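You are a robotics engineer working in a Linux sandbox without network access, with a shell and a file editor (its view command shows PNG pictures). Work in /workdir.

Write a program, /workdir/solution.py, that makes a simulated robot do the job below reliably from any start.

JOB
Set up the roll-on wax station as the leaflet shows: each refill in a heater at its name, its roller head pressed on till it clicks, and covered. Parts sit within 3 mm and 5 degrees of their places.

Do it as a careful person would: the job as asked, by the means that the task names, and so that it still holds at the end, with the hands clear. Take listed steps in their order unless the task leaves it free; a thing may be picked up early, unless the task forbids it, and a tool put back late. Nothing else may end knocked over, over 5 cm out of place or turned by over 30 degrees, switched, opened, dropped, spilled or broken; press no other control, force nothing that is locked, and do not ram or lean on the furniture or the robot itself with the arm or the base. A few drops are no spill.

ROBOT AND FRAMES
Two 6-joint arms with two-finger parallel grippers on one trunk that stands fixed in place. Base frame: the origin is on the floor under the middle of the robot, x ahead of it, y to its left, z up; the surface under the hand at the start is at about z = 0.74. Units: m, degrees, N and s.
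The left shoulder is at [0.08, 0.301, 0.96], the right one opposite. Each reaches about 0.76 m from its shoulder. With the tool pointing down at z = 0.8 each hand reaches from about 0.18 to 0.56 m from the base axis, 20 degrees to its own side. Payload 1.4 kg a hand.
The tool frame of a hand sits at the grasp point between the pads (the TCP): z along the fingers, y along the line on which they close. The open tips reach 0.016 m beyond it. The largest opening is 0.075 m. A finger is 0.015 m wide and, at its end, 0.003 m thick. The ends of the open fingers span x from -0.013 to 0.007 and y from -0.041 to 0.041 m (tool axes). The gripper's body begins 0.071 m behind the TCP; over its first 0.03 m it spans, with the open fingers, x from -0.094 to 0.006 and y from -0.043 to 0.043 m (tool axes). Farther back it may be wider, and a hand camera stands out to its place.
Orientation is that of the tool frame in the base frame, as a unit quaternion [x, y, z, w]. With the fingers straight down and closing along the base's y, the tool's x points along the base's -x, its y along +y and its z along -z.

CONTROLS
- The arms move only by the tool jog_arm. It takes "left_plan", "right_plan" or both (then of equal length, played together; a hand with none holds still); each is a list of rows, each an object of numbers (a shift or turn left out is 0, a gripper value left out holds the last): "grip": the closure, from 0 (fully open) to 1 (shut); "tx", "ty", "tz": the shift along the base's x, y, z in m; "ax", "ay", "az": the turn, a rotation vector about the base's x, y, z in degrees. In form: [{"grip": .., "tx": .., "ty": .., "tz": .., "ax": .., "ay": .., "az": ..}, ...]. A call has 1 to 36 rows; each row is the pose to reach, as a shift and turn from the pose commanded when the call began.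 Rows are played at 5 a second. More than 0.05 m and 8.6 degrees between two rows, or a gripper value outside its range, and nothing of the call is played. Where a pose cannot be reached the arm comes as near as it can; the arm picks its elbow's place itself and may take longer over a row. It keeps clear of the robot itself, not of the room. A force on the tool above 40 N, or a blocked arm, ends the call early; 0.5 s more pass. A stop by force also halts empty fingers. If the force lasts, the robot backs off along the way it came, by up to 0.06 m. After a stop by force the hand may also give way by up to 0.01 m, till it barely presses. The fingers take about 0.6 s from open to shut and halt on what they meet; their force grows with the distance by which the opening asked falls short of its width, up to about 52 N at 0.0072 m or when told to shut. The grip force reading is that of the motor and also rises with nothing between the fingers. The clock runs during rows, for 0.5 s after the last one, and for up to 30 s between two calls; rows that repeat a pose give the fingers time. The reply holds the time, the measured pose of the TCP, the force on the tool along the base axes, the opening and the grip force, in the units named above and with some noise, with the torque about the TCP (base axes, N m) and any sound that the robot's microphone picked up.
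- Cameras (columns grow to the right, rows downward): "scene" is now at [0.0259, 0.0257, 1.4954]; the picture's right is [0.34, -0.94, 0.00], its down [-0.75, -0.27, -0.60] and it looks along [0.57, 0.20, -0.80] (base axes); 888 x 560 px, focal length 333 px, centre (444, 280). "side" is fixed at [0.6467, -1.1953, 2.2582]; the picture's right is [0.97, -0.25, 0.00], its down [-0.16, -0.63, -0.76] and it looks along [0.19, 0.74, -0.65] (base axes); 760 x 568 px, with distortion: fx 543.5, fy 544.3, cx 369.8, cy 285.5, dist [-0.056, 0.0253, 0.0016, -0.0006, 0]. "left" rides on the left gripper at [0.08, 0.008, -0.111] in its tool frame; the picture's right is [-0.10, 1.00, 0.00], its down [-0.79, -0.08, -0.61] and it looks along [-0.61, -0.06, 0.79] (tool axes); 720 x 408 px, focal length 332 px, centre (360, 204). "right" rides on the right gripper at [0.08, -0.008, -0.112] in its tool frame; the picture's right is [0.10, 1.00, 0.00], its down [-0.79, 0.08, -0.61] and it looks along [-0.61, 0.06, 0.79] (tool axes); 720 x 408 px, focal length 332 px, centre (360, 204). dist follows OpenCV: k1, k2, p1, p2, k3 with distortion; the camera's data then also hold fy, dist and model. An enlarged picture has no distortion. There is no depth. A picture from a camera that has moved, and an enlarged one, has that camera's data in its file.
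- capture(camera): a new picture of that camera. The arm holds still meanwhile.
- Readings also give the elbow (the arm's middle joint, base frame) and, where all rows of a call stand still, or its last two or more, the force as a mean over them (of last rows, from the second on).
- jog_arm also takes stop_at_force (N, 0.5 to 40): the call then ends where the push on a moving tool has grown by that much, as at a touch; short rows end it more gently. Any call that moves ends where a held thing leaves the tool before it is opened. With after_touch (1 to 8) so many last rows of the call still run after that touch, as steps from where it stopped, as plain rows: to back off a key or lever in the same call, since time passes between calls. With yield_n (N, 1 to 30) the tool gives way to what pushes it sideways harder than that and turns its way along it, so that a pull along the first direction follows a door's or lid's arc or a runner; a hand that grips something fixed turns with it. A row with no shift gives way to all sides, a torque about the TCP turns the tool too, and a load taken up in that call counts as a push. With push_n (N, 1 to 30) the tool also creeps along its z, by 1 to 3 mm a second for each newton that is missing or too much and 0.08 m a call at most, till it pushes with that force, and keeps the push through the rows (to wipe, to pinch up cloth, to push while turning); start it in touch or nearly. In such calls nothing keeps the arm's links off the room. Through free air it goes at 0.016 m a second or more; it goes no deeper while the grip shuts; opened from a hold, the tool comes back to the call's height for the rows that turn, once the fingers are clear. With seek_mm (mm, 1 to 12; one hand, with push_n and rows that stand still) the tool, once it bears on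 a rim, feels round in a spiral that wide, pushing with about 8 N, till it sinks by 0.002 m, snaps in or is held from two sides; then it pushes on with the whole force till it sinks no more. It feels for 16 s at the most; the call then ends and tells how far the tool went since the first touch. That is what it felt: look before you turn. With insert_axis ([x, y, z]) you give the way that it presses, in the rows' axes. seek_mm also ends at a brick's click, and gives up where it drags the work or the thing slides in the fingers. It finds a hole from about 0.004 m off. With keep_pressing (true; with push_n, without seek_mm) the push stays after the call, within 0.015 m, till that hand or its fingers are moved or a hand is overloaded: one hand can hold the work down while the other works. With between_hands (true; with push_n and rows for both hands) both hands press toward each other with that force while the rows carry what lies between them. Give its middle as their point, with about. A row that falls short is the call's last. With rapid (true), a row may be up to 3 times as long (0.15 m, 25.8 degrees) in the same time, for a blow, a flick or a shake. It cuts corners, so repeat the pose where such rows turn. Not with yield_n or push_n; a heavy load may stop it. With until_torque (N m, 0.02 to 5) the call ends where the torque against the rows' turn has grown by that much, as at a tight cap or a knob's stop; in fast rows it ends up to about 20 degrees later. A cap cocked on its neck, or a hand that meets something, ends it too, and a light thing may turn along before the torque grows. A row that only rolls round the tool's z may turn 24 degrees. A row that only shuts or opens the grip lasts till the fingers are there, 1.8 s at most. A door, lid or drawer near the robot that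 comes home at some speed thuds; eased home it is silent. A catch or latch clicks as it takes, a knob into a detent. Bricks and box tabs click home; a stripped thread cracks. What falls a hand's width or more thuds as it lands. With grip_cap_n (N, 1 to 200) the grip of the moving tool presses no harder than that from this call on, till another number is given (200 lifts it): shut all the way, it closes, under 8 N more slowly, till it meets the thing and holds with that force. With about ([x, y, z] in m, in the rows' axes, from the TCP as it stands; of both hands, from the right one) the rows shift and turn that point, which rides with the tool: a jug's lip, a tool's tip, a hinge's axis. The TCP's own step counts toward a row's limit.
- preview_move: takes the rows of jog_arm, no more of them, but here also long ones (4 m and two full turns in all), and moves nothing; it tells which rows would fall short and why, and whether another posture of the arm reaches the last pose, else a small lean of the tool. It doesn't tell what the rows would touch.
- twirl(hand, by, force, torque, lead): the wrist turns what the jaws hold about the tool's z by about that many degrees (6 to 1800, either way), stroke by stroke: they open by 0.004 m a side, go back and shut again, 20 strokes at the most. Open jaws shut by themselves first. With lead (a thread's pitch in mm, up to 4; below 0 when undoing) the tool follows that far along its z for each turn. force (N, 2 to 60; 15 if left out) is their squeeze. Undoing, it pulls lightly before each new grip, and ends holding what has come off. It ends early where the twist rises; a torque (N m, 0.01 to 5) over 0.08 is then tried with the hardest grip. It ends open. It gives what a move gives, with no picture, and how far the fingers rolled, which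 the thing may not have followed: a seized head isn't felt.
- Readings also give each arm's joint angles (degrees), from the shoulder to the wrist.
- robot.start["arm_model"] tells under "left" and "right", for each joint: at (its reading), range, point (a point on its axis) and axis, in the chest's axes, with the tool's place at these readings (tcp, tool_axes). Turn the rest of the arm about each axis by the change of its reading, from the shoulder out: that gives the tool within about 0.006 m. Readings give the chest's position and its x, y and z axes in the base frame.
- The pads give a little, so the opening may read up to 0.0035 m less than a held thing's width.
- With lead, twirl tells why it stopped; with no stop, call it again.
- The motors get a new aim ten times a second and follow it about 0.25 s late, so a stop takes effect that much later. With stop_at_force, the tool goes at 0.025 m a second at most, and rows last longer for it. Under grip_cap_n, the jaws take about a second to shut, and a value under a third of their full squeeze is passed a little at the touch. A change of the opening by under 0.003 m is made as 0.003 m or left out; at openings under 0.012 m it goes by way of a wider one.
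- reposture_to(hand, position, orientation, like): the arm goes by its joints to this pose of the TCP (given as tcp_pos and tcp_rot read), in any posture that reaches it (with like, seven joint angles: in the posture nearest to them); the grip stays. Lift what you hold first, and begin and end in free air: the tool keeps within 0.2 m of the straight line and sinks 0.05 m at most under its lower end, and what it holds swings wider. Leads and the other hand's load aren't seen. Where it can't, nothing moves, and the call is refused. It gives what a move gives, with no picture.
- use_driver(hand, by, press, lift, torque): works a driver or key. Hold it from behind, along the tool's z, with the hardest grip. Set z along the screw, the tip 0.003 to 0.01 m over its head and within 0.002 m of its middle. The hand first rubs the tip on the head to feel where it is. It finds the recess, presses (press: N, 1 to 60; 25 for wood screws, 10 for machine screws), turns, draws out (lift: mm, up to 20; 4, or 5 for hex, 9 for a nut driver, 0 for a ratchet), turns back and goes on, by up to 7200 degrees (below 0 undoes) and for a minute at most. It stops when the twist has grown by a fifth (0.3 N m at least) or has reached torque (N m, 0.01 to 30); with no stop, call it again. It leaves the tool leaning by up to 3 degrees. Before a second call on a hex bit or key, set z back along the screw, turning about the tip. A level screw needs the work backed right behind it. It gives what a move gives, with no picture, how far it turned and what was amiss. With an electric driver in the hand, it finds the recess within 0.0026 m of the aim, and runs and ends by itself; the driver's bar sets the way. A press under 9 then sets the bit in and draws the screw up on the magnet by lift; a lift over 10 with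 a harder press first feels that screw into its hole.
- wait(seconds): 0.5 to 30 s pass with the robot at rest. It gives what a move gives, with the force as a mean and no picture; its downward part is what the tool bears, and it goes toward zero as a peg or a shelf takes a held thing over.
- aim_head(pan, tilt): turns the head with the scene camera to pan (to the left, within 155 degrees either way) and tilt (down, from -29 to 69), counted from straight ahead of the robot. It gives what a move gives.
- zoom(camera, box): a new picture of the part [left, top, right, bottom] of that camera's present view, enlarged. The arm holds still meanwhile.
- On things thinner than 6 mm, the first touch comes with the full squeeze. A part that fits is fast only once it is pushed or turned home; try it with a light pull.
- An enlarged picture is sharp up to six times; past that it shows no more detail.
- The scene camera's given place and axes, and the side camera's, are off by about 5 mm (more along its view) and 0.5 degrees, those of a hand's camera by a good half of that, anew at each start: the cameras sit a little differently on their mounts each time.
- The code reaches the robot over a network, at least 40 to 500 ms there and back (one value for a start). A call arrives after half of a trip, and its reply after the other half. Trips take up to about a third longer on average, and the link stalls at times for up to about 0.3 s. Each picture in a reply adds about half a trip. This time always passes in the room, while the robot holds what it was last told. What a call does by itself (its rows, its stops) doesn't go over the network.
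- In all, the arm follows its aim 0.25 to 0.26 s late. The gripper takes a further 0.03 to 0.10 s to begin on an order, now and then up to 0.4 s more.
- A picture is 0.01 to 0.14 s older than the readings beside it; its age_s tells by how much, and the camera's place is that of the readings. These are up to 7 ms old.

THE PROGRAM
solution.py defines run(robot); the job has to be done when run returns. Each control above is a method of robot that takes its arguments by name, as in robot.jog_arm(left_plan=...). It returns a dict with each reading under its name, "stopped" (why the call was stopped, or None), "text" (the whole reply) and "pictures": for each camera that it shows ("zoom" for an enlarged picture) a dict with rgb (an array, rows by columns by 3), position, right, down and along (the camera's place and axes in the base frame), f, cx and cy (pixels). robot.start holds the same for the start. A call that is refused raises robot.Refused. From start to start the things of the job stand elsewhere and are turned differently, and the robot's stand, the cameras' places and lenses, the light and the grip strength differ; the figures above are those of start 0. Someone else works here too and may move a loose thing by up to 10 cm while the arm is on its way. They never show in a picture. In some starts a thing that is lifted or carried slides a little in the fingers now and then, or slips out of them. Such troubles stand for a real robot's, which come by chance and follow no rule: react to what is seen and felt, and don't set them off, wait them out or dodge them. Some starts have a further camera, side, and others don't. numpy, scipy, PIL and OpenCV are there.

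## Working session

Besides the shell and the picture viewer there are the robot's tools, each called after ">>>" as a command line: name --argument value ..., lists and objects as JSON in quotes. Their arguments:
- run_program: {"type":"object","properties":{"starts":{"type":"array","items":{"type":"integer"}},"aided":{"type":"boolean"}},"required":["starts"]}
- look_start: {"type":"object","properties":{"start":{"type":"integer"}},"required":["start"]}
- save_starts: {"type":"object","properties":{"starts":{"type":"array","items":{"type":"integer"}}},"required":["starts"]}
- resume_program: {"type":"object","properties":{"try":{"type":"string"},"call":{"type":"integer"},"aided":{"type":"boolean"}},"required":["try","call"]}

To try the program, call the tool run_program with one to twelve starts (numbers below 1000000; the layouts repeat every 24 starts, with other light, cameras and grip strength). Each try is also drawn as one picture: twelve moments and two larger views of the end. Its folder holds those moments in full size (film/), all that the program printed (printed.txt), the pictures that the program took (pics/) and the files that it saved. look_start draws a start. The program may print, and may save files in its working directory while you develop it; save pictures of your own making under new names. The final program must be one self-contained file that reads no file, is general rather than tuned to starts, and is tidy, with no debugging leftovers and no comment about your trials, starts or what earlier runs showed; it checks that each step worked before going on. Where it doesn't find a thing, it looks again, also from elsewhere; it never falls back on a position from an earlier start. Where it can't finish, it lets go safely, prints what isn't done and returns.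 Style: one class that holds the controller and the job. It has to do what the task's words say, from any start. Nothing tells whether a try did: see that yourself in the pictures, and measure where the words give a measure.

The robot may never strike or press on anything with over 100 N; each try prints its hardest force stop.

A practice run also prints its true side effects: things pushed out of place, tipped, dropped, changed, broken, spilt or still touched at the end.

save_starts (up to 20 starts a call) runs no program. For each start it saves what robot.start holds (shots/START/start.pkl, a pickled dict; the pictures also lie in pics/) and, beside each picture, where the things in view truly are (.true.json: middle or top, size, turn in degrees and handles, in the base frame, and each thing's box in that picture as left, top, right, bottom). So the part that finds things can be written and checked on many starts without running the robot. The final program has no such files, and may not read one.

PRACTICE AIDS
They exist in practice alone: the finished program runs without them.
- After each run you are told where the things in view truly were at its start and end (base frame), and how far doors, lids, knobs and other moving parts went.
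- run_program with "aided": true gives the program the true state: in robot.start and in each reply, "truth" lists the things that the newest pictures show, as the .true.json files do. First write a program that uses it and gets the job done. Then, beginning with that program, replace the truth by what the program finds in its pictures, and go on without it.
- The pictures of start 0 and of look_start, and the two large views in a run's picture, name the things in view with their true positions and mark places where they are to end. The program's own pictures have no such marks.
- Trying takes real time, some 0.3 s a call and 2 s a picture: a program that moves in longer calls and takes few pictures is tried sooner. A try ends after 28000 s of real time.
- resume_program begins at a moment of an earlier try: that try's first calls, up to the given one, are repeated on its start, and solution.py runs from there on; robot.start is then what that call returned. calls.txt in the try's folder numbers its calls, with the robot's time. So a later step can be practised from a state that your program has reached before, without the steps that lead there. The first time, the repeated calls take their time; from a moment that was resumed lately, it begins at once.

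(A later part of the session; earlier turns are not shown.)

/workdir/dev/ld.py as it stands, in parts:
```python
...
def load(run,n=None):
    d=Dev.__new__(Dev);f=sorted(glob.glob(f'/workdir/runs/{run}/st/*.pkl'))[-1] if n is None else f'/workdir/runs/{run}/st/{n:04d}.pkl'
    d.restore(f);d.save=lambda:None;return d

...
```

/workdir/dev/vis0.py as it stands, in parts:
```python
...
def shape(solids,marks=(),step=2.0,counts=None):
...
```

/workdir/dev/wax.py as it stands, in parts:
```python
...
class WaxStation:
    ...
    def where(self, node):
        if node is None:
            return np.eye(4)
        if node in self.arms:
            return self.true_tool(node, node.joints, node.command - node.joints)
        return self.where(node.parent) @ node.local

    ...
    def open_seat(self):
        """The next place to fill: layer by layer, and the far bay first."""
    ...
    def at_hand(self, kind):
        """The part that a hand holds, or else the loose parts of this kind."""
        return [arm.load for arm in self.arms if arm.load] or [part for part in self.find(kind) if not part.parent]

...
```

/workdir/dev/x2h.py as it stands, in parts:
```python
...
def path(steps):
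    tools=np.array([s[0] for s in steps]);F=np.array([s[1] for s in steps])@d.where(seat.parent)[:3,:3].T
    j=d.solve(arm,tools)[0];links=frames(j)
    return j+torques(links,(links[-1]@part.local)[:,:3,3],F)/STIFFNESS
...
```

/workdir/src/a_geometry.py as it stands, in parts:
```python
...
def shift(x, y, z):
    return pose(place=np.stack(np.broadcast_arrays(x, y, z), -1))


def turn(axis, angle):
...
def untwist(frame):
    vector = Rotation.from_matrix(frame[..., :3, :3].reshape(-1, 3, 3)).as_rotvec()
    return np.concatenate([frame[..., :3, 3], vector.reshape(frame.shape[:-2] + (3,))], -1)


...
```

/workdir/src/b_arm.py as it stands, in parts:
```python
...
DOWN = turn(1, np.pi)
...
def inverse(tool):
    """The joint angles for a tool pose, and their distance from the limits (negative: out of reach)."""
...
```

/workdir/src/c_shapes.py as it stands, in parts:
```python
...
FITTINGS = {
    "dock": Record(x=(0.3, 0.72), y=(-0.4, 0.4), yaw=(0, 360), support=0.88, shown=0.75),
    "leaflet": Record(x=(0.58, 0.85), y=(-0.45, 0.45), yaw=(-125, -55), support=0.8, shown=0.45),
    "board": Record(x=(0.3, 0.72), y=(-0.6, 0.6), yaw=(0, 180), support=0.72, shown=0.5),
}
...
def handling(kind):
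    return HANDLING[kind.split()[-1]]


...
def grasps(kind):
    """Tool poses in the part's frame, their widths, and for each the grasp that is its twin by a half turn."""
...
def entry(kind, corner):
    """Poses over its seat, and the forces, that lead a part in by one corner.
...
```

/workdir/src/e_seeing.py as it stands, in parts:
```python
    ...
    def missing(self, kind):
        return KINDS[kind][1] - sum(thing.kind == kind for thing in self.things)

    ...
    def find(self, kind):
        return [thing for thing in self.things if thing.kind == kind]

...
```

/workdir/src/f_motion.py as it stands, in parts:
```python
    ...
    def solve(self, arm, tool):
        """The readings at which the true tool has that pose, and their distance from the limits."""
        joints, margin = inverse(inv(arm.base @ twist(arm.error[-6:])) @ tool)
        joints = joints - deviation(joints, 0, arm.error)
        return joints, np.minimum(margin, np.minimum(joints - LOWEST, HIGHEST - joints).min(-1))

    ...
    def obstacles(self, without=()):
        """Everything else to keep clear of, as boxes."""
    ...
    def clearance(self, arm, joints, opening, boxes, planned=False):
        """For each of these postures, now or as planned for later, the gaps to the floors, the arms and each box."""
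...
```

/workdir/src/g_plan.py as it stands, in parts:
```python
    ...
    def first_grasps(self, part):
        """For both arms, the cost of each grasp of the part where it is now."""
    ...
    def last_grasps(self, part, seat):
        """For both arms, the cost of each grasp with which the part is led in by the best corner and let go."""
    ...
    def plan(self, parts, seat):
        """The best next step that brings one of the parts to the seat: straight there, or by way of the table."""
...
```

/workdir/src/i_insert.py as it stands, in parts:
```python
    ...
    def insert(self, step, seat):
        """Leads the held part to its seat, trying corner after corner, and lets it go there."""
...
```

```bash
cd /workdir && cat src/h_job.py src/i_insert.py src/j_run.py
```

```text
    # Handling

    def go_above(self, arm, tools, **options):
        """Travels to the first of these poses that can be reached with room to spare."""
        self.park(self.other(arm))
        joints, margin = self.solve(arm, np.array(tools))
        gaps = self.clearance(arm, joints, options.get("opening") or arm.opening, self.obstacles()).min(1)
        usable = np.flatnonzero((margin > radians(1)) & (gaps > 0))
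        for choice in sorted(usable, key=lambda each: gaps[each] < 0.008):
            path = self.route(arm, joints[choice])
            if path is not None:
                return self.follow(arm, path, **options)
        raise Setback(f"the {arm.name} arm finds no free way")

    def watch(self, arm, *things):
        """Looks from where the hand is, and makes sure that none of these things has gone."""
        self.track(self.photograph(arm))
        for thing in things:
            if thing.lost:
                raise Setback(f"the {thing.kind} is not where it was")

    def oversee(self, arm, part):
        """Looks at a part near this arm's hand from the other one, which is parked in view of the dock."""
        if part is arm.load:
            self.loosen(part, self.wobble(part, arm, (0.4, 0.1, 0.4), (0.2, 1.5, 0.2)))
        return self.track(self.photograph(self.other(arm), part))

    def pick(self, step):
        arm, part = step.arm, step.part
        tool, opening = self.where(part) @ step.grasp, min(step.width + 0.018, OPENING)
        back = unit(UP - tool[:3, 2])
        self.go_above(arm, [pose(place=way * far) @ tool for far in (0.07, 0.05, 0.09) for way in (back, UP)],
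                      opening=OPENING, grip_cap_n=200)
        self.loosen(part, self.wobble(part, None, (1.5, 1.5, 0.5), (1, 1, 2)))
        self.watch(arm, part)
        self.glide(arm, [shift(0, 0, 0.022) @ self.where(part) @ step.grasp], opening=opening)
        self.watch(arm, part)
        tool = self.where(part) @ step.grasp
        self.settle(arm, shift(0, 0, 0.022) @ tool, (2, 2, 8))
        self.glide(arm, [tool], step=0.007)
        self.watch(arm, part)
        self.settle(arm, self.where(part) @ step.grasp, (2.5, 2.5, 1.5))
        self.grip(arm, 0, handling(part.kind).squeeze)
        astray = untwist(inv(self.where(arm)) @ self.where(part) @ step.grasp)
        self.note("grasp", astray[:3] / MM, np.degrees(astray[3:]), arm.opening / MM)  #D
        if abs(arm.opening + 0.0015 - step.width) > 0.005:
            part.lost = True
            raise Setback(f"the fingers did not close on the {part.kind}")
        self.put(part, arm, twist(astray * [1, 0, 1, 0, 1, 0]) @ inv(step.grasp))
        self.loosen(part, self.wobble(part, arm, (1.5, 0.6, 1.5), (1, 2, 1)))
        arm.load, arm.held_width = part, arm.opening
        self.lift_clear(arm)
        self.watch(arm)

    def let_go(self, arm):
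        """Takes the push off the hand, opens the fingers and draws them up clear of what they held."""
        clear = 0.05
        if arm.load:
            part = self.unload(arm)
            fingers = apply(self.where(arm), hand_balls(0)[:20, :3])
            clear = apply(part.local, part.shape.corners)[:, 2].max() - fingers[:, 2].min() + 0.03
        eased = arm.joints + np.clip(arm.command - arm.joints, -1.5 * FRICTION, 1.5 * FRICTION)
        self.play(arm, [eased] * 2, opening=arm.opening + 0.016)
        self.lift(arm, clear)

    def set_down(self, step):
        arm, part = step.arm, step.part
        place = step.place @ step.flip
        self.go_above(arm, [shift(0, 0, far) @ place @ inv(part.local) for far in (0.05, 0.035)])
        self.watch(arm)
        tool = shift(0, 0, -MM) @ place @ inv(part.local)
        self.glide(arm, [shift(0, 0, 0.012) @ tool])
        self.glide(arm, [tool], step=0.005)
        self.settle(arm, tool, (9, 9, 3), tries=1)
        self.let_go(arm)
        self.forget(part)
        self.search([part.kind], place[:3, 3])

    def bear(self, arm, tools, forces, point):
        """Leads the tool through these poses; the soft joints turn their head start into the forces at its point."""
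        joints = self.solve(arm, tools)[0]
        links = frames(joints)
        path = joints + torques(links, links[-1][..., :3, :] @ np.r_[point, 1], forces) / STIFFNESS
        return self.follow(arm, path[1:], path[0])

    def insert(self, step, seat):
        """Leads the held part to its seat, trying corner after corner, and lets it go there."""
        arm, part, how = step.arm, step.part, handling(step.part.kind)

        def tools(poses):
            return self.where(seat.parent) @ seat.local @ poses @ step.flip @ inv(part.local)

        def upright(height):
            return tools(shift(0, 0, np.array(height) * MM))

        self.go_above(arm, upright(how.depth + np.array([35, 25, 18])))
        self.oversee(arm, part)
        self.watch(arm, seat.parent)
        self.foot("hover", part, seat, step)  #D
        ways = [entry(part.kind, corner) for corner in CORNERS]
        costs = np.array([self.strain(arm, tools(way.poses), arm.opening, self.obstacles()).max() for way in ways])
        for _ in range(3):
            if np.isinf(costs.min()):
                raise Setback(f"there is no room to lead the {part.kind} in")
            way, costs[costs.argmin()] = ways[costs.argmin()], costs.min() + 1.5
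            self.glide(arm, [tools(shift(0, 0, 2 * MM) @ way.poses[0])])
            self.oversee(arm, part)
            self.watch(arm, seat.parent)
            self.settle(arm, tools(way.poses[0]), (1.2, 1.2, 5), part.local[:3, 3])
            self.foot(f"ready {costs} {way.poses[0][:2, 2] * 57}", part, seat, step)  #D
            self.bear(arm, tools(way.poses), way.forces @ self.where(seat.parent)[:3, :3].T, part.local[:3, 3])
            if how.push:
                forces = np.interp(np.arange(12), [0, 5, 8, 11], [2, how.push, how.push, 2])
                self.bear(arm, upright([0] * 12), np.outer(-forces, UP), part.local[:3, 3])
            self.foot("blind", part, seat, step)  #D
            self.oversee(arm, part)
            self.watch(arm)
            self.foot("straight", part, seat, step)  #D
            if self.astray(part, seat)[2] < how.entered:
                break
            self.glide(arm, [upright(how.depth + 12)])
        else:
            raise Setback(f"the {part.kind} does not go in")
        if not how.push:
            self.glide(arm, [upright(how.drop - 2)], step=0.008)
            self.foot("down", part, seat, step)  #D
        self.let_go(arm)

    def astray(self, part, seat):
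        """How far the part's middle is from where it belongs, in mm along the seat's axes."""
        place = inv(self.where(seat.parent) @ seat.local) @ self.where(part)
        return (apply(place, part.shape.middle[None])[0] - part.shape.middle) / MM

    def best_pressings(self, head):
        """For both arms, the cost of each way to press on the head, its force and the direction of that."""
        tools = self.where(head) @ pressings()
        directions = unit(0.1 * unit(tools[:, :3, 2] * [1, 1, 0]) - UP)
        forces = np.array([strength(self.solve(arm, tools)[0], FINGERTIP, directions) for arm in self.arms])
        costs = [self.strain(arm, tools, 0.005, self.obstacles([head]))
                 + self.strain(arm, shift(0, 0, 0.015) @ tools, 0.005, []) for arm in self.arms]
        costs += 0.5 * np.maximum(FIRM_PUSH - forces, 0) + 2 * np.arccos(-tools[:, 2, 2].clip(-1, 1)) ** 2
        return costs, np.minimum(forces, FIRM_PUSH), directions

    def press(self, head, seat):
        """Presses a head that sits on the neck with the fingertips, ever harder till it clicks."""
        costs, forces, directions = self.best_pressings(head)
        costs += seat.pressed
        hand, way = np.unravel_index(costs.argmin(), costs.shape)
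        if np.isinf(costs.min()):
            raise Setback(f"no hand gets at the {head.kind}")
        arm, pressing = self.arms[hand], pressings()[way]
        self.note("pressing", arm.name, costs.min(), forces[hand, way], np.degrees(np.arccos(-pressing[2, 2])), np.degrees(np.arcsin(pressing[2, 1])))  #D
        seat.pressed = seat.pressed + np.outer([each is arm for each in self.arms],
                                               np.exp(-(offset(pressings(), pressing) ** 2).sum(1) / 0.03))

        def tool(height):
            return shift(0, 0, height * MM) @ self.where(head) @ pressing

        def push(first, last):
            each = np.linspace(first, last, 4)[[0, 1, 2, 3, 3, 3]]
            self.bear(arm, np.array([tool(-1)] * 6), np.outer(each, directions[way]), FINGERTIP)
            self.note("   push %.0f" % last, (inv(self.where(head) @ pressing) @ self.where(arm))[:3, 3] / MM, np.degrees(arm.command - arm.joints), self.truth_of(head))  #D

        self.go_above(arm, [tool(far) for far in (35, 25, 15)], opening=0.005, grip_cap_n=200)
        self.watch(arm, head)
        self.glide(arm, [tool(8)])
        self.watch(arm, head)
        self.settle(arm, tool(6), (1.2, 1.2, 4), FINGERTIP)
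        self.note("   ready", (inv(self.where(head) @ pressing) @ self.where(arm))[:3, 3] / MM)  #D
        self.glide(arm, [tool(-1)], step=0.003)
        force = 0
        while force < forces[hand, way] and (force < 12 or not self.clicked):
            last, force = force, min(force + 4, forces[hand, way])
            push(last, force)
        push(force, 0)
        self.lift(arm, 0.04)

    # The job

    def open_seat(self):
        """The next place to fill: layer by layer, and the far bay first."""
        dock = self.find("dock")[0]
        bay = min(range(3), key=lambda each: (len(self.stacks[each]), -dock.local[0, 0] * BAYS[each]))
        stack = self.stacks[bay]
        if len(stack) == len(STACKS[bay]):
            return None
        kind = STACKS[bay][len(stack)]
        spot = (0, 0) if stack else (BAYS[bay] * MM, 6 * MM)
        seat = self.seats.setdefault((bay, kind), Record(bay=bay, kind=kind, penalty=0, pressed=0, detours=0, setbacks=0,
                                                         local=shift(*spot, handling(kind).seat * MM)))
        seat.parent = (stack or [dock])[-1]
        return seat

    def inspect(self, thing, arm=None, wanted=lambda: True):
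        """Looks closely at a thing, from up to three sides till it is as wanted. Tells whether it was seen."""
        middle, earlier, seen = apply(self.where(thing), thing.shape.middle[None])[0], [], False
        arm = arm or self.arms[int(middle[1] < 0)]
        self.park(self.other(arm))
        for slant in (45, 30, 45):
            if any(self.aim(arm, middle, reach + norm(thing.shape.half), earlier, slant) for reach in (0.24, 0.32)):
                self.track(self.photograph(arm))
                seen |= thing in self.track(self.photograph(arm, thing)).seen
                if seen and wanted():
                    break
        thing.lost = not seen
        return seen

    def sits(self, part, seat, arm, height):
        """Looks whether a part that no hand touches is over its seat, and less than that height above it."""
        def as_wanted():
            astray = self.astray(part, seat)
            self.note("   sits?", astray, np.degrees(part.local[:2, 2]), self.truth_of(part))  #D
            return norm(astray[:2]) < 5 and -4 < astray[2] < height and norm(part.local[:2, 2]) < radians(8)

        self.loosen(part, self.wobble(part, part, (1, 1, 3), 2))
        return (part in self.oversee(arm, part).seen and as_wanted()
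                or self.inspect(part, arm, as_wanted) and as_wanted())

    def confirm(self, step, seat):
        """Makes sure that a part that has left the hand is home, and presses a head; else it counts as loose again."""
        part, home = step.part, seat.local @ step.flip
        self.put(part, seat.parent, home @ shift(0, 0, 0.003 * ("head" in part.kind)))
        done = self.sits(part, seat, step.arm, handling(part.kind).placed)
        if done and "head" in part.kind:
            for _ in range(3):
                try:
                    self.press(part, seat)
                except Setback:
                    self.note("PRESS TROUBLE", sys.exc_info()[1], loud=True)  #D
                    self.recover()
                done = self.clicked or self.sits(part, seat, step.arm, 0.7)
                if done or part.lost:
                    break
        if not done:
            self.detach(part)
            raise Setback(f"the {part.kind} does not sit in its place")
        self.put(part, seat.parent, home)
        self.loosen(part, self.wobble(part, part, (0.4, 0.4, 0.3), 0.7))
        part.lost = False
        self.stacks[seat.bay].append(part)

    def refresh(self):
        """Finds again what was not where it had been."""
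        dock = self.find("dock")[0]
        if any(thing.lost for thing in sum(self.stacks, [dock])) and not self.inspect(dock):
            self.follow_dock(dock)
        for stack in self.stacks:
            while stack and stack[-1].lost and not self.inspect(stack[-1]):
                self.detach(stack.pop())
            for part in stack:
                part.lost = False
        for thing in list(self.things):
            if thing.lost and thing.parent is None and thing in self.things:
                self.forget(thing)
                self.search([thing.kind] * (thing.kind not in FITTINGS), thing.local[:3, 3])

    def advance(self, seat):
        """Takes one part one step toward the seat."""
        self.search([seat.kind] * (not self.at_hand(seat.kind)))
        if not self.at_hand(seat.kind):
            raise Setback(f"no {seat.kind} is to be found")
        step = self.plan(self.at_hand(seat.kind), seat)
        alike = np.outer([arm is step.arm for arm in self.arms], np.exp(-grasp_distances(seat.kind, step.grasp) ** 2))
        try:
            if not step.arm.load:
                self.pick(step)
        except Setback:
            step.part.penalty = step.part.penalty + alike
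            raise
        if not step.final:
            seat.detours += 1
            return self.set_down(step)
        seat.penalty = seat.penalty + alike + alike[:, grasps(seat.kind).twins]
        self.clicked = False
        try:
            self.insert(step, seat)
        except Setback as trouble:
            self.note("TROUBLE", trouble, loud=True)  #D
            if self.clicked and step.arm.load:
                self.let_go(step.arm)
            if step.arm.load or norm(self.astray(step.part, seat)[:2]) > 15:
                raise trouble
            self.recover()
        self.confirm(step, seat)

    def at_hand(self, kind):
        """The part that a hand holds, or else the loose parts of this kind."""
        return [arm.load for arm in self.arms if arm.load] or [part for part in self.find(kind) if not part.parent]

    def recover(self):
        """Brings the hands clear after a setback."""
        self.searching = False
        for arm in self.arms:
            with suppress(Setback):
                if arm.load:
                    self.lift_clear(arm)
                elif abs(arm.joints - arm.rest).max() > radians(6):
                    self.let_go(arm)

    def put_away(self, arm):
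        """Sets down what the hand holds, wherever there is room."""
        part = arm.load
        places = self.stagings(part)[0] if part else []
        if len(places):
            costs = np.array([self.rate(each, part, places) for each in self.arms])
            self.set_down(self.cheapest(part, self.first_grasps(part), costs, places, False))

    def assemble(self):
        """Fills seat after seat, and looks the stacks over at the end."""
        checked = False
        for _ in range(MOST_STEPS):
            seat = None
            try:
                self.refresh()
                seat = self.open_seat()
                if not any(arm.load and not (seat and arm.load.kind == seat.kind) for arm in self.arms):
                    if seat:
                        checked = False
                        self.advance(seat)
                    elif checked:
                        return
                    else:
                        checked = all([self.inspect(stack[-1]) for stack in self.stacks])
                else:
                    self.put_away(self.arms[self.arms[0].load is None])
            except Setback as trouble:
                self.note("SETBACK", trouble, loud=True)  #D
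                self.recover()
                if seat:
                    seat.setbacks += 1
                    if seat.setbacks > MOST_SETBACKS:
                        raise
        raise Setback("too many steps went wrong")

    def run(self):
        try:
            self.survey()
            self.assemble()
        except Setback as trouble:
            print(f"Stopped, since {trouble}.")
        for arm in self.arms:
            for action in (self.put_away, self.park):
                with suppress(Setback):
                    action(arm)
        for stack, kinds in zip(self.stacks, STACKS):
            if len(stack) < len(kinds):
                print(f"Not done at the {kinds[1].split()[0]} bay: {', '.join(kinds[len(stack):])}.")


def run(robot):
    WaxStation(robot).run()
```

```bash
cd /workdir && cat dev/tail.py dev/ld.py dev/p1.py dev/ed.py dev/mk.py; ls runs/022_start*/st
```

```text
# ---- development harness
import pickle, time, traceback, os, sys
np.set_printoptions(precision=1, suppress=True, linewidth=220)
def _kind(n):
    for k in ('dock','sleeve','cover','board','leaflet'):
        if k in n and 'gift' not in n: return k
    for k in ('wide','medium','narrow'):
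        if k in n: return k+' head'
    if 'refill' in n: return n.split()[0]+' refill'
class Dev(WaxStation):
    calls=0;clock=0;last=None;log=None
    def note(self,*a,loud=False):
        line='[%d %.0fs] '%(self.calls,self.clock)+' '.join('%.1f'%x if isinstance(x,float) else str(x) for x in a)
        if loud or not Dev.log: print(line,flush=True)
        if Dev.log: Dev.log.write(line+'\n');Dev.log.flush()
    def call(self,control,**k):
        r=super().call(control,**k);self.calls+=1;self.clock=r.get('clock',0)
        if r['stopped']: self.note('STOP',r['stopped'][:110],loud=True)
        snd=[l for l in r['text'].split('\n') if any(w in l for w in('sound','click','thud','short','heard'))]
        if snd: self.note('TEXT',snd,{k:v for k,v in r.items() if 'heard' in k})
        return r
    def played(self,arm,path,r):
        n=arm.name
        if Dev.log: pickle.dump(dict(n=self.calls,arm=n,path=path,q=arm.joints,load=arm.load and arm.load.kind,F=r[n+'_ft_force'],T=r[n+'_torque'],mean=r.get(n+'_mean force'),stopped=r['stopped'],who=[f.name for f in traceback.extract_stack(limit=6)][:-2],t=r['clock']),open('plays.pkl','ab'))
    def photograph(self,arm,thing=None):
        self.flush();p=super().photograph(arm,thing);self.calls+=1;p.n=self.calls;p.data=self.robot.picture;p.tried=[];p.fits=[];self.last=p
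        if Dev.log: self.save('pic',dict(data=p.data,arm=arm.name,neutral=p.neutral,truth=self.robot.truth_now))
        return p
    def fit(self,picture,thing,slack=0,leeway=None):
        f=super().fit(picture,thing,slack,leeway)
        if f and leeway is None: picture.tried.append((thing,f))
        return f
    def accept(self,picture,thing,fit):
        super().accept(picture,thing,fit);picture.fits.append((thing,fit))
    def flush(self):
        p=self.last;self.last=None
        if p is None or not Dev.log: return
        os.makedirs('ov',exist_ok=True);cv2.imwrite('ov/%04d.jpg'%p.n,self.overlay(p)[...,::-1])
        Dev.log.write('      pic %d %s: '%(p.n,p.arm.name)+'; '.join('%s%s %.2f/%.2f/%.1f'%('+' if any(f is g for _,g in p.fits) else '',t.kind[:4],f.support,f.shown,f.surprise) for t,f in p.tried+[x for x in p.fits if not any(x[1] is y[1] for y in p.tried)] if f.shown>.25)+'\n')
        pickle.dump(dict(n=p.n,arm=p.arm.name,q=p.state[0],cmd=p.state[1],load=p.state[2],mount=p.arm.mount,truth=p.state[3],fits=[(t.kind,f.view,f.doubt,f.support,f.shown,held) for (t,f),held in zip(p.fits,[t.kind==p.state[2] for t,f in p.fits])]),open('fits.pkl','ab'))
    def overlay(self,p):
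        im=p.data['rgb'].copy();ok=[t for t,f in p.fits]
        for t,f in p.fits+list({id(t):(t,f) for t,f in p.tried if not any(t is u for u in ok)}.values()):
            good=any(t is u for u in ok)
            for q,e in zip(f.pixels,f.each): cv2.circle(im,(int(q[0]*16),int(q[1]*16)),9,((0,255,0) if good else (255,255,0)) if e>.5 else (255,0,0),-1,cv2.LINE_AA,4)
            if not good: cv2.putText(im,'%s %.2f %.2f %.1f'%(t.kind[:6],f.support,f.shown,f.surprise),tuple(f.pixels.mean(0).astype(int).tolist()),0,.4,(255,255,0))
        return im
    def truth_of(self,part):
        c=apply(self.where(part),part.shape.middle[None])[0];T=[t for t in self.robot.truth_now if _kind(t['name'])==part.kind]
        if not T: return ''
        t=min(T,key=lambda t:norm(c-t['centre']));return 'T%s y%.0f t%.0f'%(t['centre'],t['yaw'],t['tilt'])
    def foot(self,tag,part,seat,step):
        f=untwist(inv(self.where(seat.parent)@seat.local)@self.where(part)@step.flip);arm=step.arm
        self.note('  ',tag,f[:3]/MM,np.degrees(f[3:]),'lag',np.degrees(arm.command-arm.joints),self.truth_of(part))
    def survey(self):
        super().survey();self.note('survey: missing',[k for k in KINDS if self.missing(k)],'cpu',time.process_time())
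    def save(self,folder='st',extra=None):
        if not Dev.log: return
        if extra: p=self.last;p.state=(p.arm.joints.copy(),p.arm.command.copy(),p.arm.load and p.arm.load.kind,extra['truth'])
        else: self.flush()
        os.makedirs(folder,exist_ok=True);d={k:v for k,v in self.__dict__.items() if k not in('robot','last','run','survey')};d['extra']=extra
        sh={id(v):k for k,v in SHAPES.items()}
        class P(pickle.Pickler):
            def persistent_id(s,o): return sh.get(id(o))
        P(open(folder+'/%04d.pkl'%self.calls,'wb')).dump(d)
    def restore(self,path):
        class U(pickle.Unpickler):
            def persistent_load(s,k): return SHAPES[k]
        self.__dict__.update(U(open(path,'rb')).load())
    def plan(self,parts,seat):
        self.save();s=super().plan(parts,seat)
        self.note('plan',s.part.kind,np.round(self.where(s.part)[:3,3]*100),'up %.1f'%self.where(s.part)[2,2],s.arm.name,'FINAL' if s.final else 'stage %s'%np.round(s.place[:3,3]*100),'cost %.1f w%.0f'%(s.cost,s.width*1000),
            'tilt pick %.0f put %.0f'%tuple(np.degrees(np.arccos(-np.clip((P@s.grasp)[2,2],-1,1)))*-np.sign((P@s.grasp)[2,0]) for P in(self.where(s.part),s.place@s.flip)));return s
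class Tap:
    def __init__(s,r): s.r=r;s.start=r.start;s.Refused=r.Refused;s.truth_now=[]
    def __getattr__(s,k):
        f=getattr(s.r,k)
        def g(**a):
            r=f(**a);s.truth_now=r.get('truth') or s.truth_now
            if r.get('pictures'): s.picture=list(r['pictures'].values())[-1]
            return r
        return g
def run(robot):
    tap=Tap(robot);Dev.log=open('log.txt','w')
    if robot.start.get('clock',1)>0:
        how=open('/workdir/dev/resume.txt').read().split();d=Dev.__new__(Dev);d.robot=tap;d.restore(how[0]);d.survey=lambda:None
        if len(how)>1: d.run=lambda:exec(open(how[1]).read(),dict(globals(),d=d))
    else: d=Dev(tap)
    try: d.run()
    except Exception: d.note(traceback.format_exc(limit=-3)[-400:],loud=True)
    d.flush();d.note('end',[len(s) for s in d.stacks],'cpu',time.process_time(),loud=True)
import sys,pickle,time,glob,json;sys.path.insert(0,'/workdir/dev')
exec(open('/workdir/solution.py').read())
from show import mont
def load(run,n=None):
    d=Dev.__new__(Dev);f=sorted(glob.glob(f'/workdir/runs/{run}/st/*.pkl'))[-1] if n is None else f'/workdir/runs/{run}/st/{n:04d}.pkl'
    d.restore(f);d.save=lambda:None;return d

def loadpic(run,n):
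    d=Dev.__new__(Dev);d.restore(f'/workdir/runs/{run}/pic/{n:04d}.pkl');e=d.extra;d.save=lambda *a,**k:None
    p=make_picture(e['data']);p.arm=[a for a in d.arms if a.name==e['arm']][0];p.neutral=e['neutral'];p.seen=[];p.tried=[];p.fits=[];p.data=e['data'];p.n=n
    return d,p
def plays(run):
    f=open(f'/workdir/runs/{run}/plays.pkl','rb');o=[]
    while True:
        try:o.append(pickle.load(f))
        except EOFError:return o
import sys;sys.path.insert(0,'/workdir/dev')
from ld import *
for a in sys.argv[1:]:
    run,n=a.split(':');d=load(run,int(n));seat=d.open_seat();part=d.at_hand(seat.kind)[0];print('==',a,seat.kind,untwist(d.where(part)).round(2).tolist(),'leaflet',[d.where(t)[:3,3].round(2).tolist() for t in d.find('leaflet')])
    holds=grasps(seat.kind);nz=len(handling(seat.kind).zones);tilt=np.tile(np.arange(-180,180,5),4*nz);q=np.repeat(np.arange(4*nz),72)
    def show(c):
        for a in range(2):
            for k in range(4*nz):
                ok=np.isfinite(c[a])&(q==k)
                if ok.any(): print('  arm',a,'q',k,' '.join('%d:%.1f'%x for x in list(zip(tilt[ok],c[a][ok]))[::1+ok.sum()//12]))
    print('first');show(d.first_grasps(part))
    goal=d.where(seat.parent)@seat.local
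    print('finish',goal[:3,3].round(3).tolist());show(np.array([d.rate(arm,part,goal[None],d.obstacles([part]),.037,24*('head' in seat.kind))[0] for arm in d.arms]))
    print('spots',np.round(d.free_spots(part),2)[:,:2].tolist())
import os;os.chdir('/workdir/src')
def sub(f,a,b,n=1):
    s=open(f).read();assert s.count(a)>=1,(f,a);open(f,'w').write(s.replace(a,b) if n==0 else s.replace(a,b,n))
def cut(f,a,b,new):
    s=open(f).read();i=s.index(a);j=s.index(b,i) if b else len(s);open(f,'w').write(s[:i]+new+s[j:])
import glob,sys,re
src=''.join(open(f).read() for f in sorted(glob.glob('/workdir/src/*.py')))
clean=''.join(l for l in src.splitlines(True) if not l.rstrip().endswith('#D'))
open('/workdir/dev/wax.py','w').write(clean)
open('/workdir/solution.py','w').write(clean if 'final' in sys.argv else src+open('/workdir/dev/tail.py').read())
compile(clean,'wax','exec');print(clean.count('\n'),'lines')
runs/022_start0/st:
0041.pkl
0069.pkl
0093.pkl
0119.pkl
0147.pkl
0174.pkl
0219.pkl
0238.pkl
0265.pkl
0285.pkl
0314.pkl
0330.pkl
0339.pkl
0367.pkl
0378.pkl
0388.pkl
0406.pkl
0417.pkl
0438.pkl
0449.pkl
0482.pkl
0483.pkl
0484.pkl
0485.pkl

runs/022_start1/st:
0042.pkl
0070.pkl
0096.pkl
0117.pkl
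0141.pkl
0160.pkl
0187.pkl
0213.pkl
0238.pkl
0251.pkl
0254.pkl
0257.pkl
0260.pkl
0263.pkl
0266.pkl
0269.pkl

runs/022_start2/st:
0073.pkl
0100.pkl
0122.pkl
0135.pkl
0137.pkl
0139.pkl
0141.pkl
0143.pkl
0145.pkl
0147.pkl

runs/022_start3/st:
0064.pkl
0091.pkl
0117.pkl
0142.pkl
0172.pkl
0196.pkl
0232.pkl
0246.pkl
0255.pkl
0281.pkl
0302.pkl
0330.pkl
0358.pkl
0379.pkl
0411.pkl
0437.pkl
0439.pkl
0441.pkl
0442.pkl
0443.pkl
0444.pkl
0445.pkl
0446.pkl

runs/022_start5/st:
0032.pkl
0062.pkl
0088.pkl
0113.pkl
0136.pkl
0160.pkl
0184.pkl
0211.pkl
0231.pkl
0272.pkl
0274.pkl
0275.pkl
0276.pkl
0277.pkl
0278.pkl
0279.pkl
0280.pkl
```

```bash
cd /workdir && python3 dev/mk.py && cat > dev/patch_old.py <<'EOF'
def patch(d):
    if not hasattr(d,'clicked'): d.clicked=False
    for s in d.seats.values():
        if not hasattr(s,'pressed'): s.pressed=0
        if np.ndim(s.penalty) and s.penalty.shape[-1] not in (1,len(grasps(s.kind).tools)): s.penalty=0
    for t in d.things:
        if np.ndim(t.penalty) and t.kind not in FITTINGS and t.penalty.shape[-1] not in (1,len(grasps(t.kind).tools)): t.penalty=np.zeros((2,1))
    for a in d.arms:
        side=a.side
        a.rest=inverse(shift(0.24, 0.14 * side, 0.08) @ turn(2, radians(-27 * side)) @ turn(1, radians(-45)) @ DOWN)[0]
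    return d
EOF
cat > dev/p1.py <<'EOF'
import sys;sys.path.insert(0,'/workdir/dev')
from ld import *
exec(open('/workdir/dev/patch_old.py').read())
for a in sys.argv[1:]:
    run,n=a.split(':');d=patch(load(run,int(n)));seat=d.open_seat();part=d.at_hand(seat.kind)[0];print('==',a,seat.kind,untwist(d.where(part)).round(2).tolist(),'leaflet',[d.where(t)[:3,3].round(2).tolist() for t in d.find('leaflet')])
    holds=grasps(seat.kind);nz=len(handling(seat.kind).zones);tilt=np.tile(np.arange(-180,180,5),4*nz);q=np.repeat(np.arange(4*nz),72)
    def show(c):
        for a in range(2):
            for k in range(4*nz):
                ok=np.isfinite(c[a])&(q==k)
                if ok.any(): print('  arm',a,'q',k,' '.join('%d:%.1f'%x for x in list(zip(tilt[ok],c[a][ok]))[::1+ok.sum()//10]))
    print('first');show(d.first_grasps(part))
    goal=d.where(seat.parent)@seat.local
    t=time.time();f=d.last_grasps(part,seat)
    print('finish',goal[:3,3].round(3).tolist(),'%.1fs'%(time.time()-t));show(f)
    t=time.time()
    try: d.plan(d.at_hand(seat.kind),seat)
    except Setback as e: print('SETBACK',e)
    print('plan %.1fs'%(time.time()-t))
EOF
OMP_NUM_THREADS=1 python3 dev/p1.py 022_start3:437 022_start5:272 022_start0:367
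```

```text
1749 lines
== 022_start3:437 medium head [0.41, 0.08, 0.74, -0.0, 0.02, 0.53] leaflet [[0.7, 0.04, 0.75]]
first
  arm 0 q 0 -30:0.4 -20:0.3 -10:0.0 0:0.0 10:0.0 20:0.1 30:0.1 40:0.2 50:0.4
  arm 0 q 2 -40:0.2 -30:0.1 -20:0.1 -10:0.1 0:0.3
  arm 0 q 3 -5:0.4 5:0.0 15:0.1 25:0.1 35:0.2 45:0.3
  arm 1 q 0 10:0.2 15:0.0 20:0.0 25:0.1 30:0.1 35:0.1 40:0.2 45:0.2 50:0.3
  arm 1 q 1 10:0.2 15:0.5
  arm 1 q 3 -20:1.5 -15:0.3 -10:0.1 -5:0.0 0:0.0 5:0.1 10:0.2
finish [0.535, -0.039, 0.878] 0.3s
SETBACK no grasp brings the medium head to its place
plan 2.2s
== 022_start5:272 medium head [0.5, -0.3, 0.74, 0.04, 0.0, 1.6] leaflet [[0.78, -0.09, 0.74]]
first
finish [0.551, -0.087, 0.879] 0.1s
SETBACK no grasp brings the medium head to its place
plan 2.4s
== 022_start0:367 cover [0.36, 0.45, 0.75, 0.01, -0.01, 0.68] leaflet [[0.67, 0.13, 0.74]]
first
  arm 0 q 0 -20:5.0 0:4.8 10:3.9 20:3.3 30:2.5 40:1.7 50:1.9
  arm 0 q 1 -20:4.8 -10:0.6 0:0.3 10:0.2 20:0.3 30:1.3
  arm 0 q 3 -25:0.6 -15:0.1 -5:0.0 5:0.0 15:0.1 25:0.2 35:0.4 45:0.7 55:1.8
finish [0.575, 0.043, 0.889] 0.4s
SETBACK no grasp brings the cover to its place
plan 2.1s
```

```bash
cd /workdir && ls dev/bak dev/bak/*; cat dev/bak/ctx4/i_insert.py; sed -n 1,40p dev/bak/ctx4/g_plan.py
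```

```text
dev/bak:
ctx4

dev/bak/ctx4:
a_geometry.py
b_arm.py
c_shapes.py
d_picture.py
e_0class.py
e_filter.py
e_seeing.py
f_motion.py
g_plan.py
h_job.py
i_insert.py
j_run.py
    def bear(self, arm, strokes, start=None):
        """Leads the held part through (tool pose, force) pairs; the soft joints turn their head start into the force."""
        tools, forces = map(np.array, zip(*strokes))
        joints = self.solve(arm, tools)[0]
        links = frames(joints)
        path = joints + torques(links, (links[-1] @ arm.load.local)[:, :3, 3], forces) / STIFFNESS
        return self.follow(arm, path[1:], path[0])

    def insert(self, step, seat):
        """Leads the part in by one corner: leaning, it is set into the opening, drawn to that corner and righted."""
        arm, part, how = step.arm, step.part, handling(step.part.kind)

        def tool(height, lean=np.zeros(2), aside=0.0, share=1.0):
            corner = np.r_[np.sign(lean) * how.mouth / 2 * MM, 0]
            leaning = twist(np.r_[corner, radians([-lean[1], lean[0], 0]) * share]) @ pose(place=-corner)
            inward = shift(*(-how.sense * aside * MM * np.sign(lean)), (how.depth + height) * MM)
            return self.where(seat.parent) @ seat.local @ inward @ leaning @ step.flip @ inv(part.local)

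        self.go_above(arm, [tool(far) for far in (35, 25)])
        self.watch(arm, seat.parent)
        self.foot("hover", part, seat, step)  #D
        leans = np.array([(1, 1), (-1, -1), (1, -1), (-1, 1)]) * how.lean
        ways = np.array([(tool(12, lean, how.aside), tool(-3, lean, how.aside), tool(-4, lean, -how.sweep))
                         for lean in leans])
        joints, margin = self.solve(arm, ways)
        gaps = distance(*self.balls(arm, joints.reshape(-1, 6), arm.opening), self.obstacles()).reshape(margin.shape)
        merits = np.where(margin > 0.01, np.minimum(np.minimum(margin / radians(10), gaps / 0.01), 2), -9).min(1)
        for _ in range(3):
            lean = leans[merits.argmax()]
            merits[merits.argmax()] -= 0.5
            self.glide(arm, [tool(12, lean, how.aside)])
            self.watch(arm, seat.parent)
            self.settle(arm, tool(10, lean, how.aside), (1.2, 1.2, 5), part.local[:3, 3])
            self.foot(f"ready {lean}", part, seat, step)  #D
            side, down = self.where(seat.parent)[:3, :2] @ np.sign(lean) * how.sense * how.side, -1.5 * UP
            self.bear(arm, [(self.where(arm), 0 * UP)]
                      + [(tool(height, lean, how.aside), down * share)
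                         for height, share in ((6, 0), (2, 0), (-1, 0), (-2.5, 0.5), (-3, 1))]
                      + [(tool(-4, lean, how.aside - (how.aside + how.sweep) * share), down + side * share)
                         for share in np.linspace(0, 1, 9)[1:]]
                      + [(tool(3 * share - 7, lean, -how.sweep, share), down + side) for share in np.linspace(1, 0, 7)]
                      + [(tool(-7, lean, -how.sweep * share, 0), 1.5 * down + side * share)
                         for share in np.linspace(1, 0, 7)])
            self.watch(arm)
            self.foot("straight", part, seat, step)  #D
            if self.bring_home(step, seat, tool):
                break
            self.glide(arm, [tool(12)])
        else:
            raise Setback(f"the {part.kind} does not go in")
        self.let_go(arm)

    def above_seat(self, part, seat):
        return (inv(self.where(seat.parent) @ seat.local) @ self.where(part))[2, 3] / MM

    def bring_home(self, step, seat, tool):
        """Lowers or presses a part that has entered to its seat. Tells whether it got there."""
        arm, part, how = step.arm, step.part, handling(step.part.kind)
        if "head" not in part.kind:
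            if self.above_seat(part, seat) > how.depth - 3.5:
                return False
            self.glide(arm, [tool(how.drop - how.depth - 2)], step=0.008)
            self.foot("down", part, seat, step)  #D
            if part.kind == "cover":
                self.bear(arm, [(tool(-how.depth), -force * UP) for force in (1, 2, 4, 6, 6, 6, 4, 2, 1)])
                self.foot("pressed", part, seat, step)  #D
            return True
        strongest, force = min(28, strength(arm.joints, part.local[:3, 3])), 2.0
        while force < strongest and not seat.clicked:
            forces = np.linspace(force, min(force + 4, strongest), 4)[[0, 1, 2, 3, 3, 3]]
            reply = self.bear(arm, [(tool(-5), -each * UP) for each in forces])
            force, seat.clicked = forces[-1], any(sound in str(reply.get("heard")) for sound in ("snap", "click"))
            self.foot(f"press {force:.0f} {reply.get(arm.name + '_mean force')}", part, seat, step)  #D
        if seat.clicked:
            force, pads = min(force + 3, strongest), shift(0, 0, 0.009)
            self.bear(arm, [(tool(-5) @ pads @ turn(1, radians(rock)) @ inv(pads), -force * UP)
                            for rock in (0, 0, 2, 4, 4, 0, -4, -4, 0, 2, 2, -1, 0, 0)])
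            self.foot("rocked", part, seat, step)  #D
        self.bear(arm, [(tool(-7), -each * UP) for each in np.linspace(force, 0.5, 8)])
        self.watch(arm)
        self.foot("eased", part, seat, step)  #D
        return seat.clicked or self.above_seat(part, seat) < 0.5

    # Planning

    def rate(self, arm, part, places, boxes, lift=0.05, push=0):
        """The cost of each grasp of the part at each of these places; infinite where it cannot be made."""
        holds = grasps(part.kind)
        tools = places[:, None] @ holds.tools
        cost = np.full(tools.shape[:2], np.inf)
        place, grasp = np.nonzero((tools[..., 2, 2] < 0.1) & (abs(tools[..., 2, 1]) < 0.4))
        tools = tools[place, grasp]
        joints, margin = self.solve(arm, np.array([tools, shift(0, 0, lift) @ tools]))
        margin, lowest = margin.min(0), apply(tools, hand_balls(0)[:, :3])[..., 2] - hand_balls(0)[:, 3]
        possible = (margin > radians(4)) & (lowest.min(1) > TABLE)
        for width in np.unique(holds.widths):
            some = possible & (holds.widths[grasp] == width)
            for first in range(0, some.sum(), 200):
                chunk = np.flatnonzero(some)[first:first + 200]
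                gap = self.clearance(arm, joints[0, chunk], min(width + 0.014, OPENING), boxes, planned=True)
                tilt = np.arccos(-tools[chunk, 2, 2].clip(-1, 1))
                value = (0.4 * tilt ** 2 + np.maximum(1 - margin[chunk] / radians(15), 0) + 0.1 * joints[0, chunk, 4] ** 2
                         + 1.5 * np.maximum(1 - gap / 0.01, 0) ** 2 + 2 * abs(tools[chunk, 2, 1])
                         + 0.4 * np.maximum(push - strength(joints[0, chunk], (0, 0, 0.009)), 0))
                cost[place[chunk], grasp[chunk]] = np.where(gap > 0, value, np.inf)
        return cost

    def free_spots(self, part):
        """Level places amid the boards and the dock where the part can be set down."""
        others = [thing for thing in self.things if thing is not part and thing.parent is None]
        grid = np.stack(np.meshgrid(np.arange(0.3, 0.6, 0.01), np.arange(-0.5, 0.5, 0.01), [TABLE]), -1).reshape(-1, 3)
        ground = np.vstack([apply(thing.local, thing.shape.corners) for thing in others
                            if thing.kind in ("board", "dock")])
        outline, radius = hull(ground[:, :2]), norm(part.shape.half[:2])
        level = (grid[:, :2] @ outline[:, :2].T + outline[:, 2]).max(1) < -0.01
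        for board in self.find("board"):
            beyond = (abs(apply(inv(board.local), grid)) - board.shape.half)[:, :2].max(1)
            level &= (abs(beyond) > radius + 0.006) & ((beyond > 0) | (grid[:, 0] < board.local[0, 3] - 0.005))
            grid[beyond < 0, 2] += 2 * board.shape.half[2]
        boxes = [(thing.local @ frame, half) for thing in others if thing.kind != "board"
                 for frame, half in thing.shape.boxes]
        grid = grid[level]
        room = distance(grid[:, None] + 0.01 * UP, 0, boxes)
```

```bash
cd /workdir && cat > /tmp/t1.py <<'EOF'
import sys;sys.path.insert(0,'/workdir/dev')
from ld import *
exec(open('/workdir/dev/patch_old.py').read())
for a in sys.argv[1:]:
    run,n=a.split(':');d=patch(load(run,int(n)));seat=d.open_seat();part=d.at_hand(seat.kind)[0]
    H=grasps(seat.kind);home=d.where(seat.parent)@seat.local;boxes=d.obstacles([part])
    names=['floor','own','other']+['room']*2+['unseen']*(d.searching+d.missing('leaflet'))+[t.kind for t in d.things if t is not part and t.kind!='board' and t.parent not in d.arms]
    print(a,seat.kind)
    for arm in d.arms:
      for g in (36,40,44,36+72,36+144,32+144,36+216):
        for nm,P in (('home',home[None]),('entry',home@entry(part.kind,(1,1)).poses[::7])):
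            tools=P@H.tools[g];j,m=d.solve(arm,tools)
            if m.min()<0: print(arm.name,g,nm,'reach',np.degrees(m.min()));continue
            c=d.clearance(arm,j,H.widths[g]+(0.014 if nm=='home' else 0),boxes,True).min(0)
            print(arm.name,g,nm,'m%.0f'%np.degrees(m.min()),[(names[i],round(c[i]*1000,1)) for i in np.argsort(c)[:3]])
EOF
OMP_NUM_THREADS=1 python3 /tmp/t1.py 022_start3:437  022_start0:367
```

```text
022_start3:437 medium head
left 36 home reach -6.324600920073587
left 36 entry reach -15.244643672401413
left 40 home reach -14.486146777518869
left 40 entry reach -21.76708885198911
left 44 home reach -25.64315293916135
left 44 entry reach -30.330000202295945
left 108 home reach -5.729577951308233
left 108 entry reach -13.014900634707853
left 180 home reach -5.729577951308233
left 180 entry reach -13.90489320915598
left 176 home reach -12.810460203601682
left 176 entry reach -20.055096218674414
left 252 home reach -38.12254101397102
left 252 entry reach -41.634210354851824
right 36 home reach -60.91001218388743
right 36 entry reach -61.922494270493814
right 40 home reach -61.209473789704994
right 40 entry reach -62.050656493550896
right 44 home reach -61.64776477223086
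right 44 entry reach -62.26395856825675
right 108 home reach -7.412549553647763
right 108 entry reach -7.158454402968648
right 180 home reach -6.096651343313513
right 180 entry reach -5.8527530192165145
right 176 home reach -21.406992085611463
right 176 entry reach -21.25044135165536
right 252 home reach -7.522185284607751
right 252 entry reach -7.216926402416591
022_start0:367 cover
left 36 home reach -42.77768208390291
left 36 entry reach -43.05827757568027
left 40 home reach -45.86769210499663
left 40 entry reach -46.083887647484
left 44 home reach -50.17546332411588
left 44 entry reach -50.32467560860271
left 108 home reach -10.546033307550276
left 108 entry reach -11.740792766072445
left 180 home reach -9.789212301738342
left 180 entry reach -10.979277680522777
left 176 home reach -25.097971113707878
left 176 entry reach -25.865216777762612
left 252 home reach -11.419784080652564
left 252 entry reach -12.73695273923806
right 36 home reach -18.371891071412357
right 36 entry reach -18.906323918909305
right 40 home reach -24.40875827784736
right 40 entry reach -26.232927191403256
right 44 home reach -36.79901235201879
right 44 entry reach -36.99996187485712
right 108 home reach -9.909664831916634
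right 108 entry reach -11.535742211927765
right 180 home reach -5.801522436489139
right 180 entry reach -5.801522436489139
right 176 home reach -18.724928544210417
right 176 entry reach -18.724928544210417
right 252 home reach -5.911724939077764
right 252 entry reach -5.911724939077764
```

```bash
cd /workdir && cat > /tmp/t1.py <<'EOF'
import sys;sys.path.insert(0,'/workdir/dev')
from ld import *
exec(open('/workdir/dev/patch_old.py').read())
for a in sys.argv[1:]:
    run,n=a.split(':');d=patch(load(run,int(n)));seat=d.open_seat();part=d.at_hand(seat.kind)[0]
    H=grasps(seat.kind);home=d.where(seat.parent)@seat.local;boxes=d.obstacles([part])
    names=['floor','own','other']+['room']*2+['unseen']*(d.searching+d.missing('leaflet'))+[t.kind for t in d.things if t is not part and t.kind!='board' and t.parent not in d.arms]
    print(a,seat.kind)
    for arm in d.arms:
      for g in range(0,288,2):
        o=''
        for nm,P in (('home',home[None]),('entry',home@entry(part.kind,(1,1)).poses[::7])):
            tools=P@H.tools[g];j,m=d.solve(arm,tools)
            if m.min()<0 or tools[0,2,2]>.3: break
            c=d.clearance(arm,j,H.widths[g]+(0.014 if nm=='home' else 0),boxes,True).min(0)
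            o+=' %s m%.0f '%(nm,np.degrees(m.min()))+' '.join('%s:%.0f'%(names[i][:7],c[i]*1000) for i in np.argsort(c)[:2])
        if o: print(arm.name,g//72,g%72*5-180,o)
EOF
OMP_NUM_THREADS=1 python3 /tmp/t1.py 022_start3:437  022_start0:367
```

```text
022_start3:437 medium head
left 0 -80  home m1 sleeve:-32 aloe re:-27
left 0 -70  home m10 aloe re:-27 sleeve:-24 entry m2 aloe re:-29 sleeve:-24
left 0 -60  home m7 aloe re:-20 sleeve:-11
left 0 -50  home m2 aloe re:-10 sleeve:3
left 1 30  home m3 rose re:7 wide he:20
left 1 40  home m19 rose re:7 wide he:19
left 1 50  home m28 rose re:7 wide he:19 entry m17 rose re:-5 wide he:20
left 1 60  home m34 rose re:7 wide he:21 entry m26 rose re:-6 wide he:21
left 1 70  home m39 rose re:7 wide he:21 entry m33 rose re:-5 wide he:22
left 1 80  home m37 rose re:7 wide he:21 entry m37 rose re:-4 wide he:22
left 1 90  home m16 rose re:7 wide he:22 entry m15 rose re:-3 wide he:22
left 2 70  home m9 rose re:7 sleeve:8
left 2 80  home m10 sleeve:-0 aloe re:3 entry m5 sleeve:-14 aloe re:-8
left 2 90  home m3 sleeve:-13 aloe re:-8 entry m3 sleeve:-22 aloe re:-17
right 2 20  home m3 rose re:7 sleeve:25
right 2 30  home m20 rose re:7 sleeve:24 entry m17 rose re:-6 sleeve:24
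right 2 40  home m29 rose re:7 sleeve:24 entry m28 rose re:-7 sleeve:24
right 2 50  home m37 rose re:7 aloe re:20 entry m36 rose re:-6 aloe re:10
right 2 60  home m43 rose re:7 aloe re:16 entry m42 rose re:-6 aloe re:5
right 2 70  home m48 rose re:7 sleeve:8 entry m38 rose re:-5 sleeve:-5
right 2 80  home m27 sleeve:-0 aloe re:3 entry m18 sleeve:-14 aloe re:-8
right 2 90  home m6 sleeve:-13 aloe re:-8
022_start0:367 cover
left 2 40  home m15 narrow :7 aloe re:13 entry m12 narrow :-6 wide he:6
left 2 50  home m25 wide he:-12 narrow :7 entry m24 wide he:-21 narrow :-6
left 2 60  home m33 wide he:-37 honey r:-16 entry m31 wide he:-39 honey r:-24
left 2 70  home m38 honey r:-32 wide he:-20 entry m37 wide he:-33 honey r:-32
left 2 80  home m42 sleeve:-29 honey r:-24 entry m32 sleeve:-29 honey r:-24
left 2 90  home m22 sleeve:-17 sleeve:-13 entry m13 sleeve:-28 rose re:-22
left 2 100  home m3 sleeve:-30 medium :-27
right 2 50  home m9 wide he:-12 narrow :7 entry m7 wide he:-21 narrow :-6
right 2 60  home m19 wide he:-37 honey r:-15 entry m18 wide he:-39 honey r:-24
right 2 70  home m26 honey r:-32 wide he:-20 entry m25 wide he:-33 honey r:-32
right 2 80  home m31 sleeve:-29 honey r:-24 entry m30 sleeve:-29 honey r:-24
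right 2 90  home m32 sleeve:-17 sleeve:-13 entry m23 sleeve:-28 rose re:-22
right 2 100  home m12 sleeve:-30 medium :-27 entry m1 sleeve:-45 rose re:-39
right 3 60  home m13 narrow :7 aloe re:13 entry m11 narrow :-8 aloe re:11
right 3 70  home m21 narrow :7 aloe re:14 entry m19 narrow :-8 aloe re:12
right 3 80  home m27 narrow :7 aloe re:15 entry m25 narrow :-8 aloe re:13
right 3 90  home m24 narrow :7 aloe re:15 entry m7 narrow :-8 aloe re:14
right 3 100  home m7 narrow :7 aloe re:13
```

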